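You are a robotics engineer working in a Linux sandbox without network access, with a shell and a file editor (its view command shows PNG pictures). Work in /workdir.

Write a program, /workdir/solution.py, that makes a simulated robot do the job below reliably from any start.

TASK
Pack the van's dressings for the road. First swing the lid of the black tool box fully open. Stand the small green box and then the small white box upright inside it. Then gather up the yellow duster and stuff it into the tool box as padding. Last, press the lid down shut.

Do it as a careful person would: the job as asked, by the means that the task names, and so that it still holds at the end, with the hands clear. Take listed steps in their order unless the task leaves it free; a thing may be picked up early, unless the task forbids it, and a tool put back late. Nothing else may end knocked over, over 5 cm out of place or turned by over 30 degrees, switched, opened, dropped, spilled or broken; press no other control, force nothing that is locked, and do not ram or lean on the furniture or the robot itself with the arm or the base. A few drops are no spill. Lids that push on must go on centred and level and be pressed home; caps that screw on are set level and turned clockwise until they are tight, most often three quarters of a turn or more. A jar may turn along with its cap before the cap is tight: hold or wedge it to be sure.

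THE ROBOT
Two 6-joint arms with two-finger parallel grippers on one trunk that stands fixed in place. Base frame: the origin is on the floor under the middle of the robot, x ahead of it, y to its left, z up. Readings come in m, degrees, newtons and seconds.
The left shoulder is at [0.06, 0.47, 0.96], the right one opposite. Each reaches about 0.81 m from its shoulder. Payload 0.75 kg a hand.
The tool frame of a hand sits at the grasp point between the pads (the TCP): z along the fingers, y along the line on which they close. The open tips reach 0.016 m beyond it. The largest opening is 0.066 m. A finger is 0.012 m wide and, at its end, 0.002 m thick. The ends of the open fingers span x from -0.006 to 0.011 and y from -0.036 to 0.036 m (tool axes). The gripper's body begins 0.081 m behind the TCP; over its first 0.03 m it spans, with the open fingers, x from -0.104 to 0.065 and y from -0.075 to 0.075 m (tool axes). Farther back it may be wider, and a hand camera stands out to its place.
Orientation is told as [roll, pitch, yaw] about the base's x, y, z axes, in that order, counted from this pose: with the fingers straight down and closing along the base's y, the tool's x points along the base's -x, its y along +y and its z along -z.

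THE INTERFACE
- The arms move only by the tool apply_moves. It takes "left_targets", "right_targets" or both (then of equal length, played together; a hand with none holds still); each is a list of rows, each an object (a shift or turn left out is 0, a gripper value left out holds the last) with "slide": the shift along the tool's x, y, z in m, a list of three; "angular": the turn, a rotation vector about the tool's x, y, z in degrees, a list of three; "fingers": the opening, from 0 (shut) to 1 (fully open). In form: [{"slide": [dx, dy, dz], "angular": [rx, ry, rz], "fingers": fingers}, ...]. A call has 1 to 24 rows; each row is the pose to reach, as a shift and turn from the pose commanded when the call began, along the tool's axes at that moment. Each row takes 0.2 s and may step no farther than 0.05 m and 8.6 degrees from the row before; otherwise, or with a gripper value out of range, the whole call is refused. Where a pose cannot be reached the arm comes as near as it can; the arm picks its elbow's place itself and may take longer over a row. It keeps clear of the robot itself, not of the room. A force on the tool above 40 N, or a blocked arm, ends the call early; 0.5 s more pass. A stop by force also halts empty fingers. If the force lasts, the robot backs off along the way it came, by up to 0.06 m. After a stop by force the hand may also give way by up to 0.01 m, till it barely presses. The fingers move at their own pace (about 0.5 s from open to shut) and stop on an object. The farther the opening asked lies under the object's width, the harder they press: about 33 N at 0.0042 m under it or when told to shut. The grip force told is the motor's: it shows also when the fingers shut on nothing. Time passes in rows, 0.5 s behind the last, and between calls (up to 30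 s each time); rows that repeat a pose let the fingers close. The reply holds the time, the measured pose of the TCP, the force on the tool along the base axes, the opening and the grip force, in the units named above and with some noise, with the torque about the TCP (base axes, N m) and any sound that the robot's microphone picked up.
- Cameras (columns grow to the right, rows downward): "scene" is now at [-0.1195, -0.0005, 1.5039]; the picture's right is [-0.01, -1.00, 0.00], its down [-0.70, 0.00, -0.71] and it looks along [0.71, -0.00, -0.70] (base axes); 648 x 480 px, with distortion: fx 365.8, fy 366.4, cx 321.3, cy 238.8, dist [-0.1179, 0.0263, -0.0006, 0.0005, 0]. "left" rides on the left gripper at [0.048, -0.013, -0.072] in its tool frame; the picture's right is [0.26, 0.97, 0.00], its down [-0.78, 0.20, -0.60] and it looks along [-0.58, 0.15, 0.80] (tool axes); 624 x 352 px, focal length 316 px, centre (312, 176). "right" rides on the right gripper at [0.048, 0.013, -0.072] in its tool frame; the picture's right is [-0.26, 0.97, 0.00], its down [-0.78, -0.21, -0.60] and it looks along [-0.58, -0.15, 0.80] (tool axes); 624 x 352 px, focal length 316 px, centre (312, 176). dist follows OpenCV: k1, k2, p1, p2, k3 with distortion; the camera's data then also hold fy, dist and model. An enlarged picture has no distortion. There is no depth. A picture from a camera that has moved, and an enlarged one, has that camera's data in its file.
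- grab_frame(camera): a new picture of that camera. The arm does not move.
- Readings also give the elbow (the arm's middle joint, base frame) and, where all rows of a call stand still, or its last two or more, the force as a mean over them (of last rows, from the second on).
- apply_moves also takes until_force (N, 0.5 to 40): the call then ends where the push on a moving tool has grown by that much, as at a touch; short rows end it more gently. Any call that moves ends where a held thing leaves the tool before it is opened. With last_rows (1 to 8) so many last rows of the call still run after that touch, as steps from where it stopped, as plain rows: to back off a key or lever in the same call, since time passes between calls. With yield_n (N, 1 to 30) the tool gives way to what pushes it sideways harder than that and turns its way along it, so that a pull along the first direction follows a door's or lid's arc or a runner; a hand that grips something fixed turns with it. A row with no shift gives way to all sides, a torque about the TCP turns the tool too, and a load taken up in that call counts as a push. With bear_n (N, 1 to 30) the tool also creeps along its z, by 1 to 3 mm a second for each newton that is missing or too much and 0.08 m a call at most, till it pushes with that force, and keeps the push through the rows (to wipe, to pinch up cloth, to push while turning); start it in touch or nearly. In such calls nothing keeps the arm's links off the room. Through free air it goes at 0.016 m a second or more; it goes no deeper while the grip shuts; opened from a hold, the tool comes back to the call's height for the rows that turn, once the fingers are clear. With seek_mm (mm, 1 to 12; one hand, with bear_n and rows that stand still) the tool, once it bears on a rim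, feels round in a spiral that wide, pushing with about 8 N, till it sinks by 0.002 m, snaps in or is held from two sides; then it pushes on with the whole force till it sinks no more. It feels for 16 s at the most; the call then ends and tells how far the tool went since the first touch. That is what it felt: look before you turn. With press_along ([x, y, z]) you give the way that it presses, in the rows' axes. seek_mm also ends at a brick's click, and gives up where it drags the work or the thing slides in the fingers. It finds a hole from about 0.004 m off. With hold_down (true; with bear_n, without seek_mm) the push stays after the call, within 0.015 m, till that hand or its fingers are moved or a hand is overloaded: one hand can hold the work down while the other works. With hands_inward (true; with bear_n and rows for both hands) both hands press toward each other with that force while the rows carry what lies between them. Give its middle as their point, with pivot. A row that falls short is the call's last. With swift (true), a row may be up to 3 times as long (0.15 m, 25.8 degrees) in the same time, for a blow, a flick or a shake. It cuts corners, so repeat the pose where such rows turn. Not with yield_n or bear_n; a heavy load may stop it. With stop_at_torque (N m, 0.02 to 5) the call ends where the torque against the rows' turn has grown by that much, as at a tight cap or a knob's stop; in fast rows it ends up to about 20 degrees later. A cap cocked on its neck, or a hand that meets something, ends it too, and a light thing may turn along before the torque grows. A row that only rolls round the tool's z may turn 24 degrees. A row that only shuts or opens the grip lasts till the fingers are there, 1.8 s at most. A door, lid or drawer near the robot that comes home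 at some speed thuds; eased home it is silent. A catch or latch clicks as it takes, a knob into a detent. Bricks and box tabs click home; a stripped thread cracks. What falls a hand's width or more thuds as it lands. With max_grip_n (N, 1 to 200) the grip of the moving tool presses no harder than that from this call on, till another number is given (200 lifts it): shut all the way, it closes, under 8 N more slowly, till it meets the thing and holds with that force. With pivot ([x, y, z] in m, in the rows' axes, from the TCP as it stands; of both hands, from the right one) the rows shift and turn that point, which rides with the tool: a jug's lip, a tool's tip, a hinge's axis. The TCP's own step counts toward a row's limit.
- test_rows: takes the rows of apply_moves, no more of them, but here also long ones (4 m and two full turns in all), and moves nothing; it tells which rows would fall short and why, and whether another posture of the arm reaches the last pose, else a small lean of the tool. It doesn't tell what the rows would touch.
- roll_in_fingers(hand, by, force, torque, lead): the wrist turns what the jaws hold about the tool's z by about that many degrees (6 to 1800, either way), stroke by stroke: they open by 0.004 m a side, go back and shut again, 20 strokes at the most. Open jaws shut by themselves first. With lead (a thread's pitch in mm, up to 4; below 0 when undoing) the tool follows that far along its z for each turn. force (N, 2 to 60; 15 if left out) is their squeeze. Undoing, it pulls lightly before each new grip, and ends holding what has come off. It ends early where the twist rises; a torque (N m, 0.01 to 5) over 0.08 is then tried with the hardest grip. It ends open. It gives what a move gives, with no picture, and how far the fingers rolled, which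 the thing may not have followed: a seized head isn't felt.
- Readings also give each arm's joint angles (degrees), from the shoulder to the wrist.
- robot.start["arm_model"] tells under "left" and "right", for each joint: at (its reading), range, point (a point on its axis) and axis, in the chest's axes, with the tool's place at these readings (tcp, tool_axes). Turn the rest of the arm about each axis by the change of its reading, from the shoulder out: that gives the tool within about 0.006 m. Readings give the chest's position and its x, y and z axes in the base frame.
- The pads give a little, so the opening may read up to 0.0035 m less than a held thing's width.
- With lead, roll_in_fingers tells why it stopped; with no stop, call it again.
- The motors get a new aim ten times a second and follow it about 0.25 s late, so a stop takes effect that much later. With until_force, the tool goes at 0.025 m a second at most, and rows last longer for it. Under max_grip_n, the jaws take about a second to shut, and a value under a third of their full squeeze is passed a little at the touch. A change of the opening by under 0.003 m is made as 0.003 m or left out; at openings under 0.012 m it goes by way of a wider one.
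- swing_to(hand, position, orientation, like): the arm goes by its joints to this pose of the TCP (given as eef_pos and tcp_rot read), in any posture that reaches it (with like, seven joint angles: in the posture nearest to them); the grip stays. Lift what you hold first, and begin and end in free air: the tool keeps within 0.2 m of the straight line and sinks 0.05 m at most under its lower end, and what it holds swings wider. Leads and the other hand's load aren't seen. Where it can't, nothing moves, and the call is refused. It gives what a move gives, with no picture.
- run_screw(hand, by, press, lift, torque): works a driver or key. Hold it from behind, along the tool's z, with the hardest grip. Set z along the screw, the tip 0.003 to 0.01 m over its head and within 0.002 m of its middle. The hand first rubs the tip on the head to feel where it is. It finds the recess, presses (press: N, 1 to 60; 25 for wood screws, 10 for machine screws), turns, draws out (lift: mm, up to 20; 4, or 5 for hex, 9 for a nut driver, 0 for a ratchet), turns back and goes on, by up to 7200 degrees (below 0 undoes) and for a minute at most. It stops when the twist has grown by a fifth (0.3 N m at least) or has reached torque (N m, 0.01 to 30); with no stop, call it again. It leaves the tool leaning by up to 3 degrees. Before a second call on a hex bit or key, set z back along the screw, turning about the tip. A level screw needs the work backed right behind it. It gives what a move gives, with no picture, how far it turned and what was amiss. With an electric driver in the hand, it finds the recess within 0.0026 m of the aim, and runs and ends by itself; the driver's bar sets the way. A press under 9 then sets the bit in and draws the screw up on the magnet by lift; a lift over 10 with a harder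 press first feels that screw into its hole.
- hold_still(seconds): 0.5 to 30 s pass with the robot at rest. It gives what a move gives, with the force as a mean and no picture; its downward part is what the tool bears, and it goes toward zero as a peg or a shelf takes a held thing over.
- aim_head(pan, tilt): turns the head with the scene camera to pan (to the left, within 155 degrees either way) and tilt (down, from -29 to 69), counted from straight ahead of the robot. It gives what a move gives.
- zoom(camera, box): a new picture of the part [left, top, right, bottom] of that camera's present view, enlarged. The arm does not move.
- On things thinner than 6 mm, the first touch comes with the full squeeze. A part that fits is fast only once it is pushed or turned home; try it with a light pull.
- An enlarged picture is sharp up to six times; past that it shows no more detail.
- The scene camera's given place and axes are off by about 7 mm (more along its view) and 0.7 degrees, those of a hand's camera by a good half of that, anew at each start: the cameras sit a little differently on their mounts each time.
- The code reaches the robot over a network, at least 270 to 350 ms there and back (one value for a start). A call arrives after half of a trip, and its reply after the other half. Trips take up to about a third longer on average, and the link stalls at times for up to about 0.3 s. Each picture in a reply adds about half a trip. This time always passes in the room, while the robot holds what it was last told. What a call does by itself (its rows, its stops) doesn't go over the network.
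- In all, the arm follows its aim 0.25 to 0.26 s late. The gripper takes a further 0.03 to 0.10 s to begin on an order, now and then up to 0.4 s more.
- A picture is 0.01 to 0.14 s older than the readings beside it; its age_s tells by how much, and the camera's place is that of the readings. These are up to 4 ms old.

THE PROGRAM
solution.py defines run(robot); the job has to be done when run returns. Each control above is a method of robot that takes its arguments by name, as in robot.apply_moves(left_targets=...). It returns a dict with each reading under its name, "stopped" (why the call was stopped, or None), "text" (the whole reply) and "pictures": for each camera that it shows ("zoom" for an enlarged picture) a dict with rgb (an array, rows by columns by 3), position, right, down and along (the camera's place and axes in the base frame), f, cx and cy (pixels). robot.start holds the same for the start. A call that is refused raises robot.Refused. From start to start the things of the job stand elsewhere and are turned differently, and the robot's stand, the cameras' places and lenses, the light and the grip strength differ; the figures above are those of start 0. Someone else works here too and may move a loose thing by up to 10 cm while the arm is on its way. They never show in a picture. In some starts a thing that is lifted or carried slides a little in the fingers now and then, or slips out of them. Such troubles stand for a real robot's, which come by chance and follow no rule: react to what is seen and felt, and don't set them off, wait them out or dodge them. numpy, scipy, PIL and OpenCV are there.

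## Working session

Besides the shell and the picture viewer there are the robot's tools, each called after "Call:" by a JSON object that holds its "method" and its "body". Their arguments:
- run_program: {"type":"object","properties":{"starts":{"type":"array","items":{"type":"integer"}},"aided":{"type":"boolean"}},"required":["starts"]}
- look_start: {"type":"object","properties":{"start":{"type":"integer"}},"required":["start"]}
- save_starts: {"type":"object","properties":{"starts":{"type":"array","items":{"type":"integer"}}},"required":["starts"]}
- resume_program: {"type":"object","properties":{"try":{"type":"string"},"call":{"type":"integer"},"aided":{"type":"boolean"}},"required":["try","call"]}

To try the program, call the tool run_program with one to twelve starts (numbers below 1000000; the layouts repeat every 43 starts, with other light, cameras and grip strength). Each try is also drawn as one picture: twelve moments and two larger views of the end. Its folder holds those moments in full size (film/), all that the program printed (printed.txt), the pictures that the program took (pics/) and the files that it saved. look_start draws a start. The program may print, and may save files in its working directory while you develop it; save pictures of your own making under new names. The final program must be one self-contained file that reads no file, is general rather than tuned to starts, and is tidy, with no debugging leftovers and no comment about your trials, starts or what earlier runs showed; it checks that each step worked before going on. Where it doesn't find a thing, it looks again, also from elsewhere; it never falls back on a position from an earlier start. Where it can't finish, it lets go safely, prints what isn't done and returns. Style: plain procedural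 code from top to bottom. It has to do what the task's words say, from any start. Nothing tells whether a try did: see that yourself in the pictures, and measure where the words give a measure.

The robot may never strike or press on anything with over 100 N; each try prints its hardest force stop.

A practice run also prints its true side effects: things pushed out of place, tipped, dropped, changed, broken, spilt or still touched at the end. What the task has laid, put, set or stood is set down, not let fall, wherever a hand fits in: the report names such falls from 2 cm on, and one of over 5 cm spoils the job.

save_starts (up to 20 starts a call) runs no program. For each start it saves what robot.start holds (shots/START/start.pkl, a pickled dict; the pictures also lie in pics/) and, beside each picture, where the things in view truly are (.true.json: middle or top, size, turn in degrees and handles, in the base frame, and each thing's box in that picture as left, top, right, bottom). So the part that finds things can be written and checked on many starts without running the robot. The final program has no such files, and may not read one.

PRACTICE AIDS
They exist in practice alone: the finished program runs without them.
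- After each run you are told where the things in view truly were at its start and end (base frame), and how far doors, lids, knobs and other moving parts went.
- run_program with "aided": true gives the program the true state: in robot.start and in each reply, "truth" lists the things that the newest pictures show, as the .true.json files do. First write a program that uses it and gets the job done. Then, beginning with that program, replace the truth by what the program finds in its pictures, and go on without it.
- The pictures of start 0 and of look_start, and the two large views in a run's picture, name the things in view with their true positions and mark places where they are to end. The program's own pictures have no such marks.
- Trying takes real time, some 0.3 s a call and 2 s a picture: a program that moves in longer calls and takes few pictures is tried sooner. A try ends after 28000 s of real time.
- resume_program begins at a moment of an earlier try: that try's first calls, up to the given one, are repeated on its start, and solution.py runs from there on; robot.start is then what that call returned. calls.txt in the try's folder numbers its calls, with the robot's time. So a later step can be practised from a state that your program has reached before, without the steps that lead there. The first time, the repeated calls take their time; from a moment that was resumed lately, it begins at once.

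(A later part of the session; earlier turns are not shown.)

```bash
cd /workdir && cat src/f_see.py
```

```text
# ---------------------------------------------------------------- measuring in pictures

EDGE_FACES = np.array([(a * np.eye(3)[i - 2], b * np.eye(3)[i - 1])
                       for i in range(3) for a in (-1, 1) for b in (-1, 1)])
EDGE_WAYS = np.repeat(np.eye(3), 4, 0)


def view_of(picture, mount=np.zeros(6)):
    """A picture with its camera's pose, set right by a shift and a turn along the camera's own axes."""
    axes = np.stack([picture[key] for key in ("right", "down", "along")], -1)
    return {**picture, "position": picture["position"] + axes @ mount[:3],
            "axes": axes @ Rotation.from_rotvec(mount[3:]).as_matrix()}


def project(view, points):
    x, y, z = np.moveaxis((np.float32(points) - np.float32(view["position"])) @ np.float32(view["axes"]), -1, 0)
    x, y = x / np.maximum(z, 0.01), y / np.maximum(z, 0.01)
    if "dist" in view:
        k1, k2, p1, p2 = map(float, view["dist"][:4])
        r = x * x + y * y
        bulge = 1 + r * (k1 + r * k2) + 2 * (p1 * y + p2 * x)
        x, y = x * bulge + p2 * r, y * bulge + p1 * r
    return float(view["cx"]) + float(view["f"]) * x, float(view["cy"]) + float(view.get("fy", view["f"])) * y


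def sample(view, image, points):
    """The image's values at points of the room; not a number where they lie outside it."""
    u, v = (np.float32(c).reshape(len(points), -1) for c in project(view, points))
    values = cv2.remap(np.asarray(image, np.float32), u, v, cv2.INTER_LINEAR, borderValue=(np.nan,) * 4)
    return values.reshape(points.shape[:-1] + image.shape[2:])


def pixels_per_metre(view, point):
    return view["f"] / max((point - view["position"]) @ view["axes"][:, 2], 0.08)


def blur(image, pixels):
    return cv2.GaussianBlur(np.float32(image), (0, 0), max(pixels, 0.5))


def wipe(image, pixels):
    """The image without its dark specks and lines of up to that radius."""
    return cv2.morphologyEx(image, cv2.MORPH_CLOSE,
                            cv2.getStructuringElement(cv2.MORPH_ELLIPSE, (2 * max(round(pixels), 1) + 1,) * 2))


def balanced(view):
    """The logarithms of red, green and blue, counted from the picture's white."""
    levels = np.log(blur(view["rgb"], 0.5) + 10)
    least = levels.min(-1)
    return levels - np.median(levels[least >= np.percentile(least, 88)], 0)


def unlike_black(view):
    """An image that is 0 on black things and 1 on light, blue or green ones."""
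    levels = balanced(view)
    colour = np.maximum(blur(levels[..., 1:].max(-1) - levels[..., 0], 1) - 0.08, 0)
    return wipe(np.clip((levels.max(-1) + 4 * colour + 1.05) / 0.7, 0, 1), 2)


def pale_yellow(view):
    red, green, blue = np.moveaxis(blur(balanced(view), 1), -1, 0)
    return (np.abs(red - green - 0.04) < 0.1) & (np.abs(green - blue - 0.58) < 0.28) & (green > -1.6)


def edge_points(view, cuboids, reach, radius=0.0, count=12):
    """For rows of cuboids with rounded edges: points just inside and just outside each edge,
    each edge's apparent length, and how many of its two faces are turned to the camera."""
    centres, frames, half = cuboids
    first, second = EDGE_FACES[:, 0], EDGE_FACES[:, 1]
    radius = np.reshape(radius, (-1, 1))
    middles, ways = (first + second) * (half - radius), EDGE_WAYS * half
    eye = (view["position"] - centres)[:, None] @ frames - middles
    a, b = (eye * first).sum(-1, keepdims=True), (eye * second).sum(-1, keepdims=True)
    outward = np.sign(a) * (a * second - b * first) / np.hypot(a, b)
    to_room = np.swapaxes(frames, -1, -2)
    runs = np.float32(np.linspace(-0.85, 0.85, count)[:, None] * (ways @ to_room)[:, :, None])
    inner, outer = (runs + np.float32(centres[:, None] + (middles + (radius + s) * outward) @ to_room)[:, :, None]
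                    for s in (-reach, reach))
    lengths = 2 * ways.sum(-1) * np.hypot(a, b)[..., 0] / np.linalg.norm(eye, axis=-1)
    return inner, outer, lengths, (a[..., 0] > 0) * 1 + (b[..., 0] > 0)


def first_hit(view, cuboids, points):
    """What part of the way to each point a ray from the camera goes before it meets the cuboid."""
    centres, frames, half = (np.float32(part) for part in cuboids)
    eye = (np.float32(view["position"]) - centres)[..., None, :] @ frames
    rays = (np.float32(points) - np.float32(view["position"])).reshape(len(points), -1, 3) @ frames + 1e-9
    middle, span = -eye / rays, half / np.abs(rays)
    enter, leave = (functools.reduce(pick, np.moveaxis(middle + s * span, -1, 0))
                    for pick, s in ((np.maximum, -1), (np.minimum, 1)))
    return np.where((enter < leave) & (leave > 0), enter, np.inf).reshape(points.shape[:-1])


def outline_score(view, image, cuboids, reach, radius=0.0, count=12, beside=None):
    """The length of outline along which the image rises outwards, less a part of the rest."""
    inner, outer, lengths, faces = edge_points(view, cuboids, reach, radius, count)
    support = np.nan_to_num(sample(view, image, outer) - sample(view, image, inner) - 0.2)
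    if beside is not None:
        support *= np.isinf(first_hit(view, (*beside[:2], beside[2] + 0.006), outer))
    return (support.mean(-1) * lengths * (faces == 1)).sum(-1)


def peaks(trials, scores, apart, count):
    """The best trials that differ from each other."""
    found = []
    for _ in range(count):
        found.append(trials[np.argmax(scores)])
        scores = np.where(np.all(np.abs(trials - found[-1]) < apart, -1), -np.inf, scores)
    return found


def refine(score, guess, spread, rounds):
    """Climb to a score's peak by drawing trials round the best ones so far."""
    rng = np.random.default_rng(0)
    shape = np.diag(spread) ** 2
    for _ in range(rounds):
        trials = rng.multivariate_normal(guess, shape, 160)
        best = trials[np.argsort(-score(trials))[:16]]
        shape = 0.3 * shape + 0.7 * (best - guess).T @ (best - guess) / len(best)
        guess = best.mean(0)
    return guess, score(guess[None])[0]


def mount_score(view, image, reach, mounts):
    """How well the deck's outline fits a picture if the camera is off by each of these shifts and turns."""
    undo = view["axes"] @ Rotation.from_rotvec(-mounts[:, 3:]).as_matrix() @ view["axes"].T
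    centres = view["position"] + apply(undo, DECK_MIDDLE - view["position"] - mounts[:, :3] @ view["axes"].T)
    return (outline_score(view, image, (centres, undo, DECK_HALF), reach, count=60)
            - 0.002 * ((mounts / MOUNT_ERROR) ** 2).sum(-1))


def camera_mount(view):
    """How the scene camera is off its given pose, from the robot's own deck."""
    mount, levels = np.zeros(6), balanced(view)
    for reach, spread in ((0.012, 1), (0.003, 0.5)):
        image = blur(levels.max(-1) - levels.min(-1) / 2, 0.6 * reach * pixels_per_metre(view, DECK_MIDDLE))
        mount = refine(functools.partial(mount_score, view, image, reach), mount, spread * MOUNT_ERROR, 25)[0]
    return mount


def table_back(view):
    """The x of the table's far edge, where its light top ends."""
    x, y = np.meshgrid(np.arange(0.15, 1.0, 0.001), np.arange(-0.45, -0.1, 0.01), indexing="ij")
    levels = sample(view, balanced(view)[..., 1], np.stack([x, y, 0 * x + TABLE_Z], -1))
    light = np.nan_to_num(np.clip((levels + 1.3) / 0.8, 0, 1))
    top = ndimage.uniform_filter1d(light, 301, 0, mode="constant", origin=150)
    fall = np.maximum(light[:-8] - light[8:], 0) * top[:-8] ** 8
    return x[np.argmax(blur(fall, 2).sum(1)), 0]


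def box_cuboids(trials):
    """Tub and lid of tool boxes given as rows of (x, y, yaw, lid angle)."""
    feet = np.column_stack([trials[:, :2], np.full(len(trials), TABLE_Z)])
    frames = turn(2, trials[:, 2])
    lids = frames @ turn(0, -trials[:, 3])
    tub, lid = (np.array([*(BOX_HALF + 0.0015), height / 2]) for height in (BOX_HEIGHT, LID_DEPTH + 0.003))
    return ((feet + UP * tub[2], frames, tub),
            (feet + apply(frames, HINGE) + apply(lids, [0, -HINGE[1], lid[2]]), lids, lid))


def box_score(view, image, reach, trials):
    tub, lid = box_cuboids(trials)
    rise = EDGE_FACES[:, :, 2].sum(-1)
    return (outline_score(view, image, tub, reach, 0.014 * (rise <= 0), beside=lid)
            + outline_score(view, image, lid, reach, 0.012 * (rise >= 0), beside=tub)
            - np.abs(trials[:, 3] - np.clip(trials[:, 3], 0, LID_OPEN + 0.05)))


def fit_box(view, trials):
    """The tool box that best fits a picture's dark outline, from rough trials, and its score."""
    scale = pixels_per_metre(view, np.array([*trials[:, :2].mean(0), TABLE_Z + BOX_HEIGHT]))
    rough, fair, fine = (functools.partial(box_score, view, blur(unlike_black(view), 0.6 * reach * scale), reach)
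                         for reach in (0.022, 0.008, 0.003))
    scores = np.concatenate([rough(part) for part in np.array_split(trials, len(trials) // 2000 + 1)])
    spread = np.array([0.015, 0.015, 0.08, 0.1])
    fits = [refine(fair, guess, spread, 7) for guess in peaks(trials, scores, 5 * spread, 5)]
    return refine(fine, max(fits, key=lambda fit: fit[1])[0], 0.25 * spread, 12)


def carton_images(view, name, scale):
    """The picture with its print wiped off and the named carton's marks as a fourth colour,
    and how much the surroundings of each place look like that carton."""
    levels = balanced(view)
    plain = wipe(levels, 0.002 * scale)
    red, green, blue = np.moveaxis(levels, -1, 0)
    paint = np.clip((np.minimum(green - red, 2 * (green - blue)) - 0.2) / 0.2, 0, 1) * (green > -2.1)
    paper = (plain[..., 1] > -1.1) & (np.ptp(plain, axis=-1) < 0.25)
    ink = np.clip((plain[..., 1] - green - 0.05) / 0.2, 0, 1) * paper
    near_paint, near_ink = np.minimum(3 * blur(paint, 0.008 * scale), 1), np.minimum(9 * blur(ink, 0.005 * scale), 1)
    if name == "green":
        near_ink *= np.minimum(3 * blur(near_paint, 0.01 * scale), 1)
        return np.dstack([plain, paint]), np.maximum(near_paint, near_ink)
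    return np.dstack([plain, ink]), near_ink * blur(paper, 0.002 * scale) - near_paint


def carton_cuboids(size, trials):
    """Cartons given as rows of (x, y, z, yaw, lean about x, lean about y)."""
    return trials[:, :3], turn(0, trials[:, 4]) @ turn(1, trials[:, 5]) @ turn(2, trials[:, 3]), size / 2


def carton_likeness(view, likeness, size, trials):
    centres, frames, half = carton_cuboids(size, trials)
    inside = 0.7 * half * np.array(list(itertools.product((-1, 0, 1), repeat=3)))
    return np.nan_to_num(sample(view, likeness, centres[:, None] + inside @ np.swapaxes(frames, -1, -2))).mean(-1)


def carton_score(view, plain, likeness, size, reach, trials):
    """How well cartons' edges and faces match a picture; parts behind dark things count a little."""
    inner, outer, lengths, faces = edge_points(view, carton_cuboids(size, trials), reach)
    inner, outer = (sample(view, plain, points).reshape(-1, 12, 3, 4, 4).mean(-2) for points in (inner, outer))
    step = np.tanh(np.abs(outer - inner)[..., :3].mean(-1) / 0.12) - outer[..., 3] * (faces == 1)[..., None]
    hidden = ~(inner[..., 1] > -1.7) | np.isnan(step)
    weights = lengths * (faces > 0)
    edges = (np.where(hidden, 0.3, step).mean(-1) * weights).sum(-1) / weights.sum(-1)
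    afloat = trials[:, 2] - size[2] / 2 - ground(trials[:, 0])
    doubt = (afloat / 0.1) ** 2 + (trials[:, 4:] ** 2).sum(-1)
    return 0.5 * edges + 0.5 * carton_likeness(view, likeness, size, trials) - doubt


def fit_carton(view, name, size, point, span, loose):
    """The carton of that size which best fits a picture within a span of a point, and its score.
    A loose fit lets it lean and float, as it seems to do for a hand's camera."""
    scale = pixels_per_metre(view, point)
    plain, likeness = carton_images(view, name, scale)
    rough, fine = (functools.partial(carton_score, view, blur(plain, 0.5 * reach * scale), likeness, size, reach)
                   for reach in (0.004, 0.0016))
    x, y = grid(*(middle + np.linspace(-span, span, 2 * round(span / 0.01) + 1) for middle in point[:2]))
    places = np.column_stack([x, y, ground(x) + size[2] / 2, 0 * x, 0 * x, 0 * x])
    x, y, yaw = grid(np.linspace(-0.018, 0.018, 7), np.linspace(-0.018, 0.018, 7), rad(np.arange(0, 180, 15)))
    likely = peaks(places, carton_likeness(view, likeness, size, places), 0.03, 4) + [places[len(places) // 2]]
    trials = np.vstack([place + np.column_stack([x, y, 0 * x, yaw, 0 * x, 0 * x]) for place in likely])
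    spread = np.array([0.004, 0.004, 0.006 * loose, 0.1, 0.04 * loose, 0.04 * loose])

    def surprise(rows):
        return np.clip(2 * np.linalg.norm(rows[..., :2] - point[:2], axis=-1) - 0.04, 0, 0.07)

    guesses = peaks(trials, rough(trials) - surprise(trials), [0.008, 0.008, 0.02, 0.3, 1, 1], 5)
    fit, score = max((refine(fine, guess, spread, 10) for guess in guesses), key=lambda fit: fit[1] - surprise(fit[0]))
    top = fit[:3] + carton_cuboids(size, fit[None])[1][0, :, 2] * size[2] / 2
    return {"centre": top - UP * size[2] / 2, "axes": turn(2, fit[3]), "size": size}, score


# ---------------------------------------------------------------- looking

def look(job, camera):
    picture = call(job, "grab_frame", camera=camera)["pictures"][camera]
    return view_of(picture, job["mount"] * (camera == "scene"))


def zoom_on(job, point, span):
    """An enlarged scene picture round a point, which spans about that length from top to bottom."""
    whole = np.array(job["view"]["rgb"].shape[1::-1])
    half = whole / 2 * min(span * pixels_per_metre(job["view"], point) / whole[1], 1)
    middle = np.clip(project(job["view"], point), half, whole - half)
    reply = call(job, "zoom", camera="scene", box=[round(v) for v in (*(middle - half), *(middle + half))])
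    return view_of(reply["pictures"]["zoom"], job["mount"])


def find_box(job):
    """Search the whole table for the tool box, turning the head if it is not in sight."""
    for pan, tilt in ((0, 50), (0, 42), (20, 50), (-20, 50)):
        call(job, "aim_head", pan=pan, tilt=tilt)
        view = job["view"] = look(job, "scene")
        job["back"] = table_back(view)
        trials = np.stack(grid(job["back"] - np.arange(0.06, 0.34, 0.03), np.arange(-0.45, 0.6, 0.03), HEADINGS,
                               [0, LID_POISED, LID_OPEN]), -1)
        dark = sample(view, blur(unlike_black(view), 12), box_cuboids(trials)[0][0]) < 0.7
        fit, score = fit_box(view, trials[dark]) if dark.any() else (None, 0)
        if score > 0.15:
            job["box"], job["lid"] = fit[:3], fit[3]
            return
    raise Failed("the tool box is not in sight")


def see_box(job):
    """Measure the tool box and its lid anew; True if both are where they were thought to be."""
    before = np.array([*job["box"], job["lid"]])
    near = np.linspace(-0.12, 0.12, 9)
    trials = np.stack(grid(before[0] + near, before[1] + near, before[2] + rad([-30, -15, 0, 15, 30]),
                           rad(np.arange(0, 106, 15))), -1)
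    fit, score = fit_box(zoom_on(job, box_point(job["box"], 0.15 * UP), 0.68), trials)
    if score > 0.1:
        job["box"], job["lid"] = fit[:3], min(fit[3], LID_OPEN)
    else:
        find_box(job)
    return np.all(np.abs([*job["box"], job["lid"]] - before) < [0.015, 0.015, rad(6), rad(12)])


def hidden_by_box(job, view, points):
    tub, lid = box_cuboids(np.array([[*job["box"], job["lid"]]]))
    return np.minimum(first_hit(view, tub, points), first_hit(view, lid, points)) < 1


def wide_places(job):
    """Points round which a few enlarged scene pictures cover the table and the deck."""
    return ([np.array([job["back"] - TABLE_DEPTH / 2, y, TABLE_Z + 0.04]) for y in (-0.3, 0.1, 0.5)]
            + [DECK_MIDDLE + (0.1, y, 0.04) for y in (-0.18, 0.18)])


def close_places(job):
    """Points all over the table for a hand's camera, first those that the tool box hides most."""
    x, y = grid(job["back"] - np.array([0.09, 0.27]), np.arange(-0.5, 0.7, 0.16))
    points = np.stack([x, y, 0 * x + TABLE_Z + 0.04], -1)
    around = points[:, None] + np.stack(grid(*[np.linspace(-0.08, 0.08, 5)] * 2, [0]), -1)
    outside = np.any(np.abs(in_box_frame(job["box"], around)[..., :2]) > BOX_HALF, -1)
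    hidden = hidden_by_box(job, job["view"], around.reshape(1, -1, 3)).reshape(outside.shape)
    return list(points[np.argsort(-(hidden * (0.2 + outside)).sum(-1), kind="stable")])


def measure_carton(job, name, view, point, by_hand):
    """Note where a picture shows the carton, standing or lying flat. False if it is not plain to see."""
    span = 0.15 if by_hand else 0.24
    carton, score = fit_carton(view, name, CARTONS[name], point, span, by_hand)
    if score > 0.45:
        flat, flat_score = fit_carton(view, name, CARTONS[name][[0, 2, 1]], carton["centre"], 0.05, by_hand)
        if flat_score > score + 0.04:
            carton, score = flat, flat_score
    if score < 0.7:
        return False
    if name in job["cartons"] and carton["axes"][:, 0] @ job["cartons"][name]["axes"][:, 0] < 0:
        carton["axes"] = carton["axes"] @ turn(2, np.pi)
    job["cartons"][name] = carton
    return True


def spot_carton(job, name, point):
    return measure_carton(job, name, zoom_on(job, point, 0.36), point, by_hand=False)


def see_carton(job, name, side, point):
    return measure_carton(job, name, look(job, side), point, by_hand=True)


def find_duster(job):
    """The middle of what lies of the duster on the table or the deck, or None."""
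    view = look(job, "scene")
    x, y = np.meshgrid(np.arange(0, job["back"], 0.005), np.arange(-0.6, 0.9, 0.005), indexing="ij")
    points = np.stack([x, y, ground(x)], -1)
    borne = (x > job["back"] - TABLE_DEPTH) | (x < DECK_MIDDLE[0] + DECK_HALF[0])
    cloth = (sample(view, pale_yellow(view), points) > 0.5) & borne & ~hidden_by_box(job, view, points)
    labels, count = ndimage.label(ndimage.binary_opening(cloth, iterations=2))
    patch = max((points[labels == k + 1] for k in range(count)), key=len, default=[])
    if len(patch) < 100:
        return None
    return patch[np.argmin(np.linalg.norm(patch - patch.mean(0), axis=-1))]


def survey(job):
    call(job, "aim_head", pan=0, tilt=68)
    job["mount"] = camera_mount(look(job, "scene"))
    find_box(job)
    see_box(job)
    for name in CARTONS:
        spot_carton(job, name, wide_places(job)[0])
```

```bash
cd /workdir && cat src/g_steps.py; cat dev/mk.sh dev/wrap.py dev/edit.py; ls dev runs
```

```text
# ---------------------------------------------------------------- getting about

def attempts(job, count, what):
    """Count the tries at a step; later ones choose their poses with more variety."""
    for attempt in range(count):
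        job["variety"] = 0.003 * attempt
        yield attempt
    raise Failed(what)


def park(job, sides=SHOULDER, lid_angles=()):
    """Send arms home, clear of the lid also at angles to which it may have swung."""
    blocks = obstacles(job) + [b for angle in lid_angles for b in lid_blocks(job["box"], angle)]
    for side in sides:
        if not any(stride(job[side]["q"], HOME) < 0.01 or travel(job, side, HOME, blocks) for _ in range(4)):
            raise Failed(f"the {side} arm is held back")


def approach(job, plan, opening, alone=True, **options):
    """Bring the plan's arm to its first pose, as a rule with the other arm out of the way."""
    if plan["room"] < 0:
        return False
    side = plan["side"]
    if alone:
        park(job, [OTHER[side]])
    if abs(opening - job[side]["opening"]) > 0.002:
        set_fingers(job, side, opening)
    if not travel(job, side, joints_for(side, *plan["poses"][0]), **options):
        return False
    settle(job, side)
    return True


def shift_box(job, distance):
    plan = plan_box_shift(job, distance)
    if approach(job, plan, 0.0):
        slide_through(job, plan["side"], plan["poses"][1:], 0.008)
        back = shifted(plan["poses"][-1], (-0.035 * np.sign(distance), 0, 0))
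        slide_through(job, plan["side"], [back, shifted(back, 0.05 * UP)])
        job["box"][0] += distance
    park(job)
    see_box(job)


# ---------------------------------------------------------------- opening the lid

def lid_overlap(job):
    """How far the fully open lid would reach into the pegboard."""
    corners = [(s * x, y, LID_DEPTH + z) for s in (-1, 1) for x, y, z in ((0.197, LID_REACH, 0), (0.07, 0.117, 0.033))]
    return lid_point(job["box"], LID_OPEN, corners)[:, 0].max() - job["back"] - 0.02


def open_lid(job):
    """Push the lid past its balance, and draw the box nearer if the pegboard holds the lid back."""
    for attempt in attempts(job, 6, "the lid is not fully open"):
        overlap, before = lid_overlap(job), job["box"][0]
        lacking = max(overlap, 0.11 * (LID_OPEN - job["lid"])) if overlap > -0.012 else 0
        if job["lid"] < rad(80) or job["lid"] < rad(95) and lacking == 0:
            plan = plan_lid_push(job, np.linspace(job["lid"], max(rad(86 + 3 * attempt), job["lid"] + rad(12)), 3))
            if approach(job, plan, 0.0):
                slide_through(job, plan["side"], plan["poses"][1:], 0.014)
                slide_through(job, plan["side"], plan["poses"][::-1], 0.035)
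            park(job, lid_angles=[rad(87), LID_OPEN])
            see_box(job)
        elif lacking > 0.005 and job["drawn"] < 0.04:
            shift_box(job, -lacking - 0.012)
            job["drawn"] += before - job["box"][0]
        else:
            job["lid"] = LID_OPEN
            return


# ---------------------------------------------------------------- the cartons

def in_box(job, point):
    return np.all(np.abs(in_box_frame(job["box"], point)[:2]) < BOX_HALF)


def peer_at(job, name, point):
    plan = plan_look(job, point)
    return approach(job, plan, WIDEST) and see_carton(job, name, plan["side"], point)


def find_carton(job, name):
    """Look for a carton where it was last seen, then everywhere: from the head, then from close by."""
    last = [job["cartons"][name]["centre"]] if name in job["cartons"] else []
    if not any(peer_at(job, name, point) for point in last if in_box(job, point)):
        park(job)
        if not (any(spot_carton(job, name, point) for point in last + wide_places(job))
                or any(peer_at(job, name, point) for point in last + close_places(job))):
            raise Failed(f"the {name} box is not in sight")
    if job["cartons"][name]["size"][2] < CARTONS[name][2]:
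        raise Failed(f"the {name} box lies flat, too wide for the fingers")


def holds_carton(job, side):
    return 0.033 < grip_width(job, side) < 0.047


def pick_pose(carton, pick):
    return grip_poses(carton_top(carton), carton["axes"], pick["point"], pick["axes"])


def take_carton(job, name, pick):
    """Look at the carton from close by, grip it and lift it a little."""
    side, planned = pick["side"], pick_pose(job["cartons"][name], pick)
    if not (approach(job, {**pick, "poses": [shifted(planned, own=LOOK)]}, pick["opening"])
            and see_carton(job, name, side, job["cartons"][name]["centre"])):
        return False
    pose = pick_pose(job["cartons"][name], pick)
    twist = Rotation.from_matrix(pose[1].T @ planned[1]).magnitude()
    if np.linalg.norm(pose[0] - planned[0]) > 0.03 or twist > rad(15):
        return False
    before = shifted(pose, own=(0, 0, -0.045))
    reach(job, side, before)
    settle(job, side)
    if reach(job, side, shifted(pose, own=(0, 0, -0.012)), 0.008) and reach(job, side, pose, 0.008):
        settle(job, side)
        set_fingers(job, side, 0.0, max_grip_n=12)
        if holds_carton(job, side):
            reach(job, side, shifted(pose, 0.04 * UP))
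        if holds_carton(job, side):
            return True
    set_fingers(job, side, pick["opening"])
    reach(job, side, before)
    return False


def stand_carton(job, name, plan):
    """Carry the held carton to its place, set it down by feel, let go and rise."""
    side, pick, pose = plan["side"], plan["pick"], plan["poses"][-1]
    balls = carton_balls(CARTONS[name])
    balls[:, :3] = (balls[:, :3] - UP * CARTONS[name][2] / 2 - pick["point"]) @ pick["held"]
    if not (approach(job, plan, 0.0, blocks=obstacles(job, [name]), load={"balls": balls, "hangs": False}, pace=0.025)
            and holds_carton(job, side)):
        return False
    landed = all(reach(job, side, shifted(pose, height * UP), 0.012) for height in (0.06, 0.028))
    if landed and holds_carton(job, side):
        bear(job, side, -UP, 3, 16)
        take_over(job, side)
        set_fingers(job, side, RELEASE)
        job["cartons"][name] = plan["carton"]
    reach(job, side, plan["poses"][0])
    return landed


def pack_carton(job, name):
    for _ in attempts(job, 8, f"the {name} box does not stand in the tool box"):
        plan = plan_transfer(job, name)
        if plan["room"] >= 0 and take_carton(job, name, plan["pick"]):
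            side = plan["side"]
            for _ in attempts(job, 4, f"the {name} box cannot be set down"):
                if stand_carton(job, name, plan) or not holds_carton(job, side):
                    break
                see_box(job)
                if in_box(job, plan["carton"]["centre"]):
                    plan = {**plan, **plan_placing(job, side, name, box_spots(job, name), [plan["pick"]])}
        find_carton(job, name)
        if in_box(job, job["cartons"][name]["centre"]):
            return


# ---------------------------------------------------------------- the duster

CLOTH = {"balls": np.array([(0, 0, -0.06, 0.035), (0, 0, -0.12, 0.04), (0, 0, -0.18, 0.035)]), "hangs": True}


def holds_cloth(job, side):
    return grip_width(job, side) > 0.0008


def take_duster(job, side, point, force):
    """Press the open fingertips on the cloth, pinch up a fold and lift it till it hangs."""
    plan = plan_duster_lift(job, side, point)
    if not approach(job, plan, WIDEST):
        return False
    above, touch = plan["poses"][:2]
    slide_through(job, side, [shifted(touch, 0.008 * UP)])
    bear(job, side, -UP, force, 10)
    job[side]["opening"] = 0.0
    bear(job, side, -UP, force, 7, max_grip_n=200)
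    take_over(job, side)
    if holds_cloth(job, side):
        return slide_through(job, side, plan["poses"][2:], 0.02) and holds_cloth(job, side)
    slide_through(job, side, [above])
    return False


def lower_duster(job, plan):
    side = plan["side"]
    if not approach(job, plan, 0.0, load=CLOTH, pace=0.025) or not holds_cloth(job, side):
        return False
    call(job, "hold_still", seconds=1)
    slide_through(job, side, plan["poses"][1:], 0.012)
    set_fingers(job, side, 0.03)
    slide_through(job, side, plan["poses"][-2:0:-1], 0.015)
    return True


def pack_duster(job):
    for attempt in attempts(job, 6, "the duster is not in the tool box"):
        park(job)
        see_box(job)
        point = find_duster(job)
        if point is None:
            return
        if take_duster(job, "left", point, 16 + 4 * attempt):
            lower_duster(job, plan_duster_drop(job, "left"))


# ---------------------------------------------------------------- shutting the lid

def draw_lid(job, plan):
    """Pinch the lid and turn it almost to its balance, bearing down a little so that the box stays."""
    side, poses = plan["side"], plan["poses"]
    reach(job, side, poses[1], 0.015)
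    settle(job, side)
    set_fingers(job, side, 0.0, max_grip_n=20)
    way = [shifted(pose, -0.005 * UP) for pose in poses[1:4]]
    for _ in range(4):
        if grip_width(job, side) < 0.002:
            break
        slide_through(job, side, way, 0.014)
        see_box(job)
        if abs(job["lid"] - LID_HELD) < rad(2.5):
            return True
        shift = lid_point(job["box"], LID_HELD, (0, 0.16, 0)) - lid_point(job["box"], job["lid"], (0, 0.16, 0))
        way = [shifted(tool_pose(side, job[side]["q"]), shift)]
    return False


def lower_lid(job):
    """Push the lid past its balance from behind. Where no finger fits there, one hand first draws it
    forward for the other, and leaves before it falls: a falling lid would catch on the fingers."""
    push = plan_lid_push(job, np.linspace(job["lid"], min(LID_FALLS, job["lid"] - rad(15)), 4))
    pinch = max((plan_lid_pinch(job, side) for side in SHOULDER), key=lambda plan: plan["score"])
    if push["room"] > min(0.015, pinch["room"]) or job["lid"] < rad(85):
        ready = approach(job, push, 0.0)
    elif ready := approach(job, pinch, RELEASE):
        holder = pinch["side"]
        ready = draw_lid(job, pinch)
        push = plan_lid_push(job, np.linspace(job["lid"], LID_FALLS, 3), holder)
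        ready = ready and approach(job, push, 0.0, alone=False)
        set_fingers(job, holder, RELEASE)
        reach(job, holder, shifted(tool_pose(holder, job[holder]["q"]), -0.005 * UP, (0, 0, -0.06)))
        park(job, [holder], [LID_OPEN])
    if ready:
        slide_through(job, push["side"], push["poses"][1:], 0.016)
        job["lid"] = 0.0


def press_lid(job, force):
    plan = plan_lid_press(job)
    if not approach(job, plan, 0.0):
        return False
    side, (above, touch) = plan["side"], plan["poses"]
    slide_through(job, side, [shifted(touch, 0.004 * UP)], 0.012)
    bear(job, side, -UP, force, 18)
    take_over(job, side)
    slide_through(job, side, [above])
    return job["clicked"]


def shut_lid(job):
    job["clicked"], force = False, 18
    stood = job["box"][0] + job["drawn"]
    for _ in attempts(job, 8, "the lid is not pressed shut"):
        park(job)
        see_box(job)
        if job["lid"] > rad(25):
            lower_lid(job)
        elif job["drawn"] > 0:
            shift_box(job, np.clip(stood - job["box"][0], 0, 0.05) + 0.008)
            job["drawn"] = 0
        elif press_lid(job, 10 if job["clicked"] else force):
            return
        else:
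            force = 30


# ---------------------------------------------------------------- the job

def let_go(job, side):
    """Set down whatever the hand holds, right below it, and open the fingers."""
    if job[side]["opening"] == 0 and holds_cloth(job, side):
        position, axes = pose_now(job, side)
        for _ in range(4):
            bear(job, side, -UP, 3, 24)
        take_over(job, side)
        set_fingers(job, side, RELEASE)
        slide_through(job, side, [(position, axes)])


def run(robot):
    job = {"robot": robot, "reply": robot.start, "left": {"opening": WIDEST}, "right": {"opening": WIDEST},
           "mount": np.zeros(6), "cartons": {}, "drawn": 0.0, "clicked": False, "variety": 0.0,
           "random": np.random.default_rng(0)}
    try:
        for side in SHOULDER:
            take_over(job, side)
        survey(job)
        open_lid(job)
        for name in CARTONS:
            find_carton(job, name)
        job["end"] = choose_end(job)
        for name in CARTONS:
            pack_carton(job, name)
        pack_duster(job)
        shut_lid(job)
        park(job)
    except Failed as failure:
        print("Not done:", failure)
        for side in SHOULDER:
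            let_go(job, side)
#!/bin/bash
cd /workdir; cat src/[a-g]_*.py dev/dbg.py dev/wrap.py "$@" > solution.py; python3 -m pyflakes solution.py 2>/dev/null | grep -v "redefinition\|multiple imports" | head; python3 -c "import ast;ast.parse(open('solution.py').read())"
def _wrap(name):
    f = globals()[name]
    def g(job, *a, **k):
        t = time.process_time(); r = f(job, *a, **k)
        if isinstance(r, dict): note(name, *[x for x in a if isinstance(x, str)], r.get('side'), 'room', r['room'], 'pick', r.get('pick', {}).get('room'), 'cpu %.1f' % (time.process_time() - t))
        elif not (name in ('travel', 'reach') and r): note(name, *[x for x in a if isinstance(x, str)], '->', r)
        return r
    globals()[name] = g
for _n in 'plan_lid_push plan_lid_pinch plan_lid_press plan_box_shift plan_duster_lift plan_look choose_end take_carton stand_carton take_duster lower_duster press_lid draw_lid travel reach find_duster lid_overlap'.split(): _wrap(_n)
_take = take_carton
def take_carton(job, name, pick):
    note('TAKE', name, pick['side'], 'room', pick['room']); return _take(job, name, pick)
_stand = stand_carton
def stand_carton(job, name, plan):
    note('STAND', name, 'room', plan['room'], plan['carton']['centre']); return _stand(job, name, plan)
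_fitc = fit_carton
def fit_carton(view, name, size, point, span, loose):
    c, s = _fitc(view, name, size, point, span, loose)
    note('fit', name, 'flat' if size[2] < .05 else 'up', c['centre'], '%.0f' % np.degrees(np.arctan2(c['axes'][1, 0], c['axes'][0, 0])), '%.2f' % s); return c, s
_fitb = fit_box
def fit_box(view, trials):
    f, s = _fitb(view, trials); note('fitbox', f[:2], '%.1f lid %.1f  %.2f' % (*np.degrees(f[2:]), s)); return f, s
_run = run
def run(robot):
    try: _run(robot)
    finally: print(*_NOTES, sep='\n')
import re
def sub(f,a,b):
    f='/workdir/src/'+f
    s=open(f).read(); assert s.count(a)==1,(f,a,s.count(a)); open(f,'w').write(s.replace(a,b))
def func(f,name,new):
    f='/workdir/src/'+f
    s=open(f).read()
    i=s.index('def '+name+'('); m=re.search(r'\n\n\n(?=\S)',s[i:]); j=i+m.start()+1 if m else len(s)
    if not new.strip(): open(f,'w').write(s[:i]+s[j+2:]); return
    open(f,'w').write(s[:i]+new.strip('\n')+'\n'+s[j:])
dev:
a.jpg
aided.py
base0.py
cloth.py
data.py
dbg.py
dusterlooks.py
edit.py
exp1.py
exp2.py
exp3.py
f1.py
f10.py
f11.py
f2.py
f3.py
f4.py
f5.py
f6.py
f7.py
f8.py
f9.py
kin0.py
lay.py
lidonly.py
mk.sh
noduster.py
o1.txt
o2.txt
p1.py
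p10.py
p11.py
p12.py
p13.py
p14.py
p15.py
p16.py
p2.py
p3.py
p4.py
p5.py
p6.py
p7.py
p8.py
p9.py
s1.jpg
s2.jpg
s3.jpg
sheet.py
showlog.py
summ.py
t1.py
t2.py
t3.py
t4.py
t5.py
t6.py
t7.py
t8.py
wrap.py

runs:
002_start1
005_start2
005_start30
005_start6
006_start30
006_start6
007_start16
008_start19
009_start30
010_start19
011_start19
011_start2
011_start6
012_start19
012_start2
013_start0
013_start16
013_start23
013_start26
013_start30
013_start31
013_start33
013_start42
013_start6
013_start8
014_start44
014_start49
014_start66
014_start73
015_start59
015_start66
015_start73
015_start85
016_start63
016_start66
016_start73
016_start85
017_start63
017_start66
017_start73
017_start85
018_start59
018_start66
018_start73
018_start85
019_start43
019_start44
019_start49
019_start73
```

```bash
cd /workdir && cat dev/dbg.py dev/data.py dev/p15.py dev/dusterlooks.py dev/showlog.py dev/f10.py; ls runs/019_start43 runs/019_start43/pics | head -80
```

```text
# ---- development only
import pickle, time
_LOG = []
_call = call
def call(job, control, **arguments):
    r = _call(job, control, **arguments)
    d = {k: v for k, v in r.items() if k != 'pictures'}
    side = arguments.get('hand') or ('left' if 'left_targets' in arguments else 'right' if 'right_targets' in arguments else None)
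    d.update(tag=control, side=side, args={k: v for k, v in arguments.items() if 'targets' not in k},
             want={s: job[s].get('q') for s in ('left', 'right')}, slack={s: job[s].get('slack') for s in ('left', 'right')},
             trim={s: job[s].get('trim') for s in ('left', 'right')}, note=list(_NOTES), cpu=time.process_time(),
             rows=len(arguments.get(f'{side}_targets', [])),
             world=pickle.loads(pickle.dumps({k: job.get(k) for k in ('box', 'lid', 'cartons', 'back')})))
    _NOTES.clear()
    _LOG.append(d)
    pickle.dump(_LOG, open('log.pkl', 'wb'))
    if 'truth' in r: job['truth'] = r['truth']
    return r
_NOTES = []
def note(*a):
    _NOTES.append(' '.join(str(np.round(x, 3)) if isinstance(x, (float, np.ndarray, np.floating)) else str(x) for x in a))
def use_truth(job):
    T = {}
    for t in job.get('truth') or job['robot'].start['truth']:
        if t['name'] == 'tool box' and 'centre' not in t: continue
        T[t['name']] = t
    if 'tool box' in T: b = T['tool box']; job['box'] = np.array([b['centre'][0], b['centre'][1], rad(b['yaw'])])
    if 'tool box lid' in T: job['lid'] = rad(T['tool box lid']['now'])
    if 'van duster' in T and 'back' not in job: job['back'] = T['van duster']['centre'][0] + 0.182
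    for n, k in (('green', 'bandage box'), ('white', 'gauze box')):
        if k in T: job['cartons'][n] = {'centre': np.array(T[k]['centre']), 'axes': turn(2, rad(T[k]['yaw'])), 'size': CARTONS[n]}
    return T
import glob,pickle,json,os,numpy as np
from kin0 import loadpic
def run_pics(run):
    """(file, picture, truth dict by name (accumulated), log entry)"""
    L=pickle.load(open(run+'/log.pkl','rb'))
    fs=[f for f in sorted(glob.glob(run+'/pics/*.png')) if '/000_' not in f]
    last={}
    for e in L:
        last={k:v for k,v in {**last,**e}.items() if k.startswith(('left_','right_'))}; e.update(last)
    es=[e for e in L if e['tag'] in('zoom','grab_frame')]
    T={}; out=[]
    for f,e in zip(fs,es):
        now={t['name']:t for t in e.get('truth',[]) if 'centre' in t}
        T={**T,**now}
        out.append((f,loadpic(f),dict(T),now,e))
    return out
from p6 import *
import functools
def collect():
    out=[]
    for run in sorted(glob.glob('/workdir/runs/01[23]_*')):
        P=run_pics(run); cart=[];box=[]
        for f,c,T,now,e in P[1:]:
            if e['tag']!='zoom': continue
            w=truth_world(T.values(),S)
            if e['args']['box'][3]-e['args']['box'][1]<200:
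                if not cart: cart=[(c,w)]
            elif not box: box=[(c,w)]
        out.append((run[-7:],P[0][1],cart,box))
    return out
D=collect()
def ev(cm):
    EB=[];EC=[]
    for name,c0,cart,box in D:
        m=cm(S.view_of(c0))
        for c,w in box:
            tr=np.array([*w['box'],w['lid']])
            fit,sc=S.fit_box(S.view_of(c,m),tr+np.stack(S.grid([-.02,0,.02],[-.02,0,.02],[-.1,0,.1],[0]),-1)); EB.append((fit-tr)*[1e3,1e3,57.3,57.3])
        for c,w in cart:
            for n in S.CARTONS:
                k,sc=S.fit_carton(S.view_of(c,m),n,S.CARTONS[n],w['cartons'][n]['centre'],.03,False)
                if sc>.7: EC.append((k['centre']-w['cartons'][n]['centre'])[:2]*1e3)
    print('box',np.mean(EB,0).round(1),np.std(EB,0).round(1),'cartons',len(EC),np.mean(EC,0).round(1),np.std(EC,0).round(1),flush=True)
if __name__=='__main__':
    ev(S.camera_mount)
    def cm2(view):
        mount=np.zeros(6); lv=np.log(S.blur(view['rgb'],.5)+10); im=lv.max(-1)+1.2*np.ptp(lv,axis=-1)
        dark=np.nanmedian(S.sample(view,im,S.DECK_MIDDLE+np.stack(S.grid(np.linspace(.05,.19,8),np.linspace(-.35,.35,20),[0]),-1)))
        im=np.tanh(np.maximum(im-dark,0)/K)
        for reach, spread in ((0.012, 1), (0.003, 0.5)):
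            image = S.blur(im, 0.6 * reach * S.pixels_per_metre(view, S.DECK_MIDDLE))
            mount = S.refine(functools.partial(S.mount_score, view, image, reach), mount, spread * S.MOUNT_ERROR, 25)[0]
        return mount
    for K in (.6,1.2,2.4): ev(cm2)
_lower = lower_duster
_hold = call
def call(job, control, **a):
    r = _hold(job, control, **a)
    if control == 'hold_still': zoom_on(job, box_point(job["box"], 0.2 * UP), 0.6)
    return r
def lower_duster(job, plan):
    note('DROP room', plan['room'], in_box_frame(job['box'], plan['poses'][-1][0]))
    r = _lower(job, plan)
    for x in (-0.07, 0.07):
        plan = plan_look(job, box_point(job["box"], [x, 0, 0.1]))
        if approach(job, plan, WIDEST):
            look(job, plan["side"])
    return r
import pickle,sys,numpy as np
sys.path.insert(0,'/workdir/dev')
from lay import *
S=load_src('a','b')
L=pickle.load(open(sys.argv[1]+'/log.pkl','rb'))
a=int(sys.argv[2]) if len(sys.argv)>2 else 0; b=int(sys.argv[3]) if len(sys.argv)>3 else 10**6
np.set_printoptions(precision=1,suppress=True,linewidth=200)
known=('eef_pos','tcp_rot','wrist_force','moment','grip_width','finger_force','joint angles','elbow','joints allow','chest','head pan','mean force')
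last={}
def iv(v): return '['+' '.join('%d'%round(x) for x in v)+']'
for i,d in enumerate(L):
    ch=[]
    for t in d.get('truth',[]):
        n=t['name']
        if n=='tool box lid': v='%.1f'%t['now']
        elif n in('tool box','bandage box','gauze box') and 'centre' in t: v=iv(np.array(t['centre'])*1000)+'%d/%d'%(t['yaw'],t['tilt'])
        else: continue
        if last.get(n)!=v: ch.append({'tool box lid':'lid','tool box':'box','bandage box':'G','gauze box':'W'}[n]+v)
        last[n]=v
    if not a<=i+1<=b: continue
    for n in d['note']: print('   #',n)
    s=d['side']
    if 't' not in d or not s:
        print(i+1,d['tag'],d['args'].get('camera',''),*ch); continue
    q=np.radians(np.delete(d[s+'_joint angles'],2))*([1]*6 if s=='right' else [-1,1,1,-1,1,-1])
    e=(S.tool_pose(s,q)[0]-S.tool_pose(s,d['want'][s])[0])*1000
    extra=[l for l in d['text'].split('\n') if not l.startswith('t:') and not any(k in l for k in known)]
    print(i+1,d['tag'][:2],s[0],d['t'],iv(np.array(d[s+'_eef_pos'])*1000),'e',iv(e) if abs(e).max()<60 else '..','F',iv(d[s+'_wrist_force']),'g%.1f/%d'%(d[s+'_grip_width']*1000,d[s+'_finger_force']),*ch,*extra)
from lay import *
import sys,time
S=load_src('a','b','c','e'); globals().update({k:v for k,v in S.__dict__.items() if k[0]!='_'})
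TRUE={}
def world(i):
    w=truth_world(things_of(i),S); w['variety']=0; w['random']=np.random.default_rng(0); w['lid']=LID_OPEN
    if i in (11,30): w['box'][0]-=.037
    return w
def d(p,w):
    if 'side' not in p: return '      none      '
    z=p['poses'][-1][1][:,2]; l=in_box_frame(w['box'],p['poses'][-1][0])
    return '%s%3d t%2d x%4d z%3d'%(p['side'][0],max(-99,p['room']*1000),np.degrees(np.arccos(-z[2])),l[0]*1e3*w['end'],l[2]*1e3)
if __name__=='__main__':
  import pickle
  out={}
  for i in map(int,sys.argv[2:]):
    w=world(i); w['end']=choose_end(w); line='%2d e%2d'%(i,w['end'])
    for n in w['cartons']:
        p=plan_transfer(w,n)
        if 'side' in p:
            line+=' |%s %s pk%3d pl%3d %s x%4d'%(n[0],p['side'][0],p['pick']['room']*1e3,p['room']*1e3,'deck' if p['ends'] is not p['carton'] else '    ',in_box_frame(w['box'],p['ends']['centre'])[0]*1e3*w['end'])
            w['cartons'][n]=p['ends']
        else: line+=' | none'
    for s in SHOULDER: line+=' || '+d(plan_duster_drop(w,s),w)
    out[i]=w
    print(line,flush=True)
  pickle.dump(out,open(sys.argv[1],'wb'))
runs/019_start43:
calls.txt
film
film.png
log.pkl
pics
printed.txt
solution.py

runs/019_start43/pics:
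000_left.json
000_left.png
000_right.json
000_right.png
000_scene.json
000_scene.png
004_scene.json
004_scene.png
006_scene.json
006_scene.png
007_zoom.json
007_zoom.png
008_zoom.json
008_zoom.png
009_zoom.json
009_zoom.png
020_zoom.json
020_zoom.png
021_zoom.json
021_zoom.png
022_zoom.json
022_zoom.png
029_right.json
029_right.png
054_right.json
054_right.png
058_zoom.json
058_zoom.png
062_right.json
062_right.png
083_right.json
083_right.png
086_zoom.json
086_zoom.png
087_scene.json
087_scene.png
097_zoom.json
097_zoom.png
098_scene.json
098_scene.png
111_right.json
111_right.png
113_right.json
113_right.png
116_zoom.json
116_zoom.png
117_scene.json
117_scene.png
127_zoom.json
127_zoom.png
128_scene.json
128_scene.png
129_zoom.json
129_zoom.png
135_zoom.json
135_zoom.png
```

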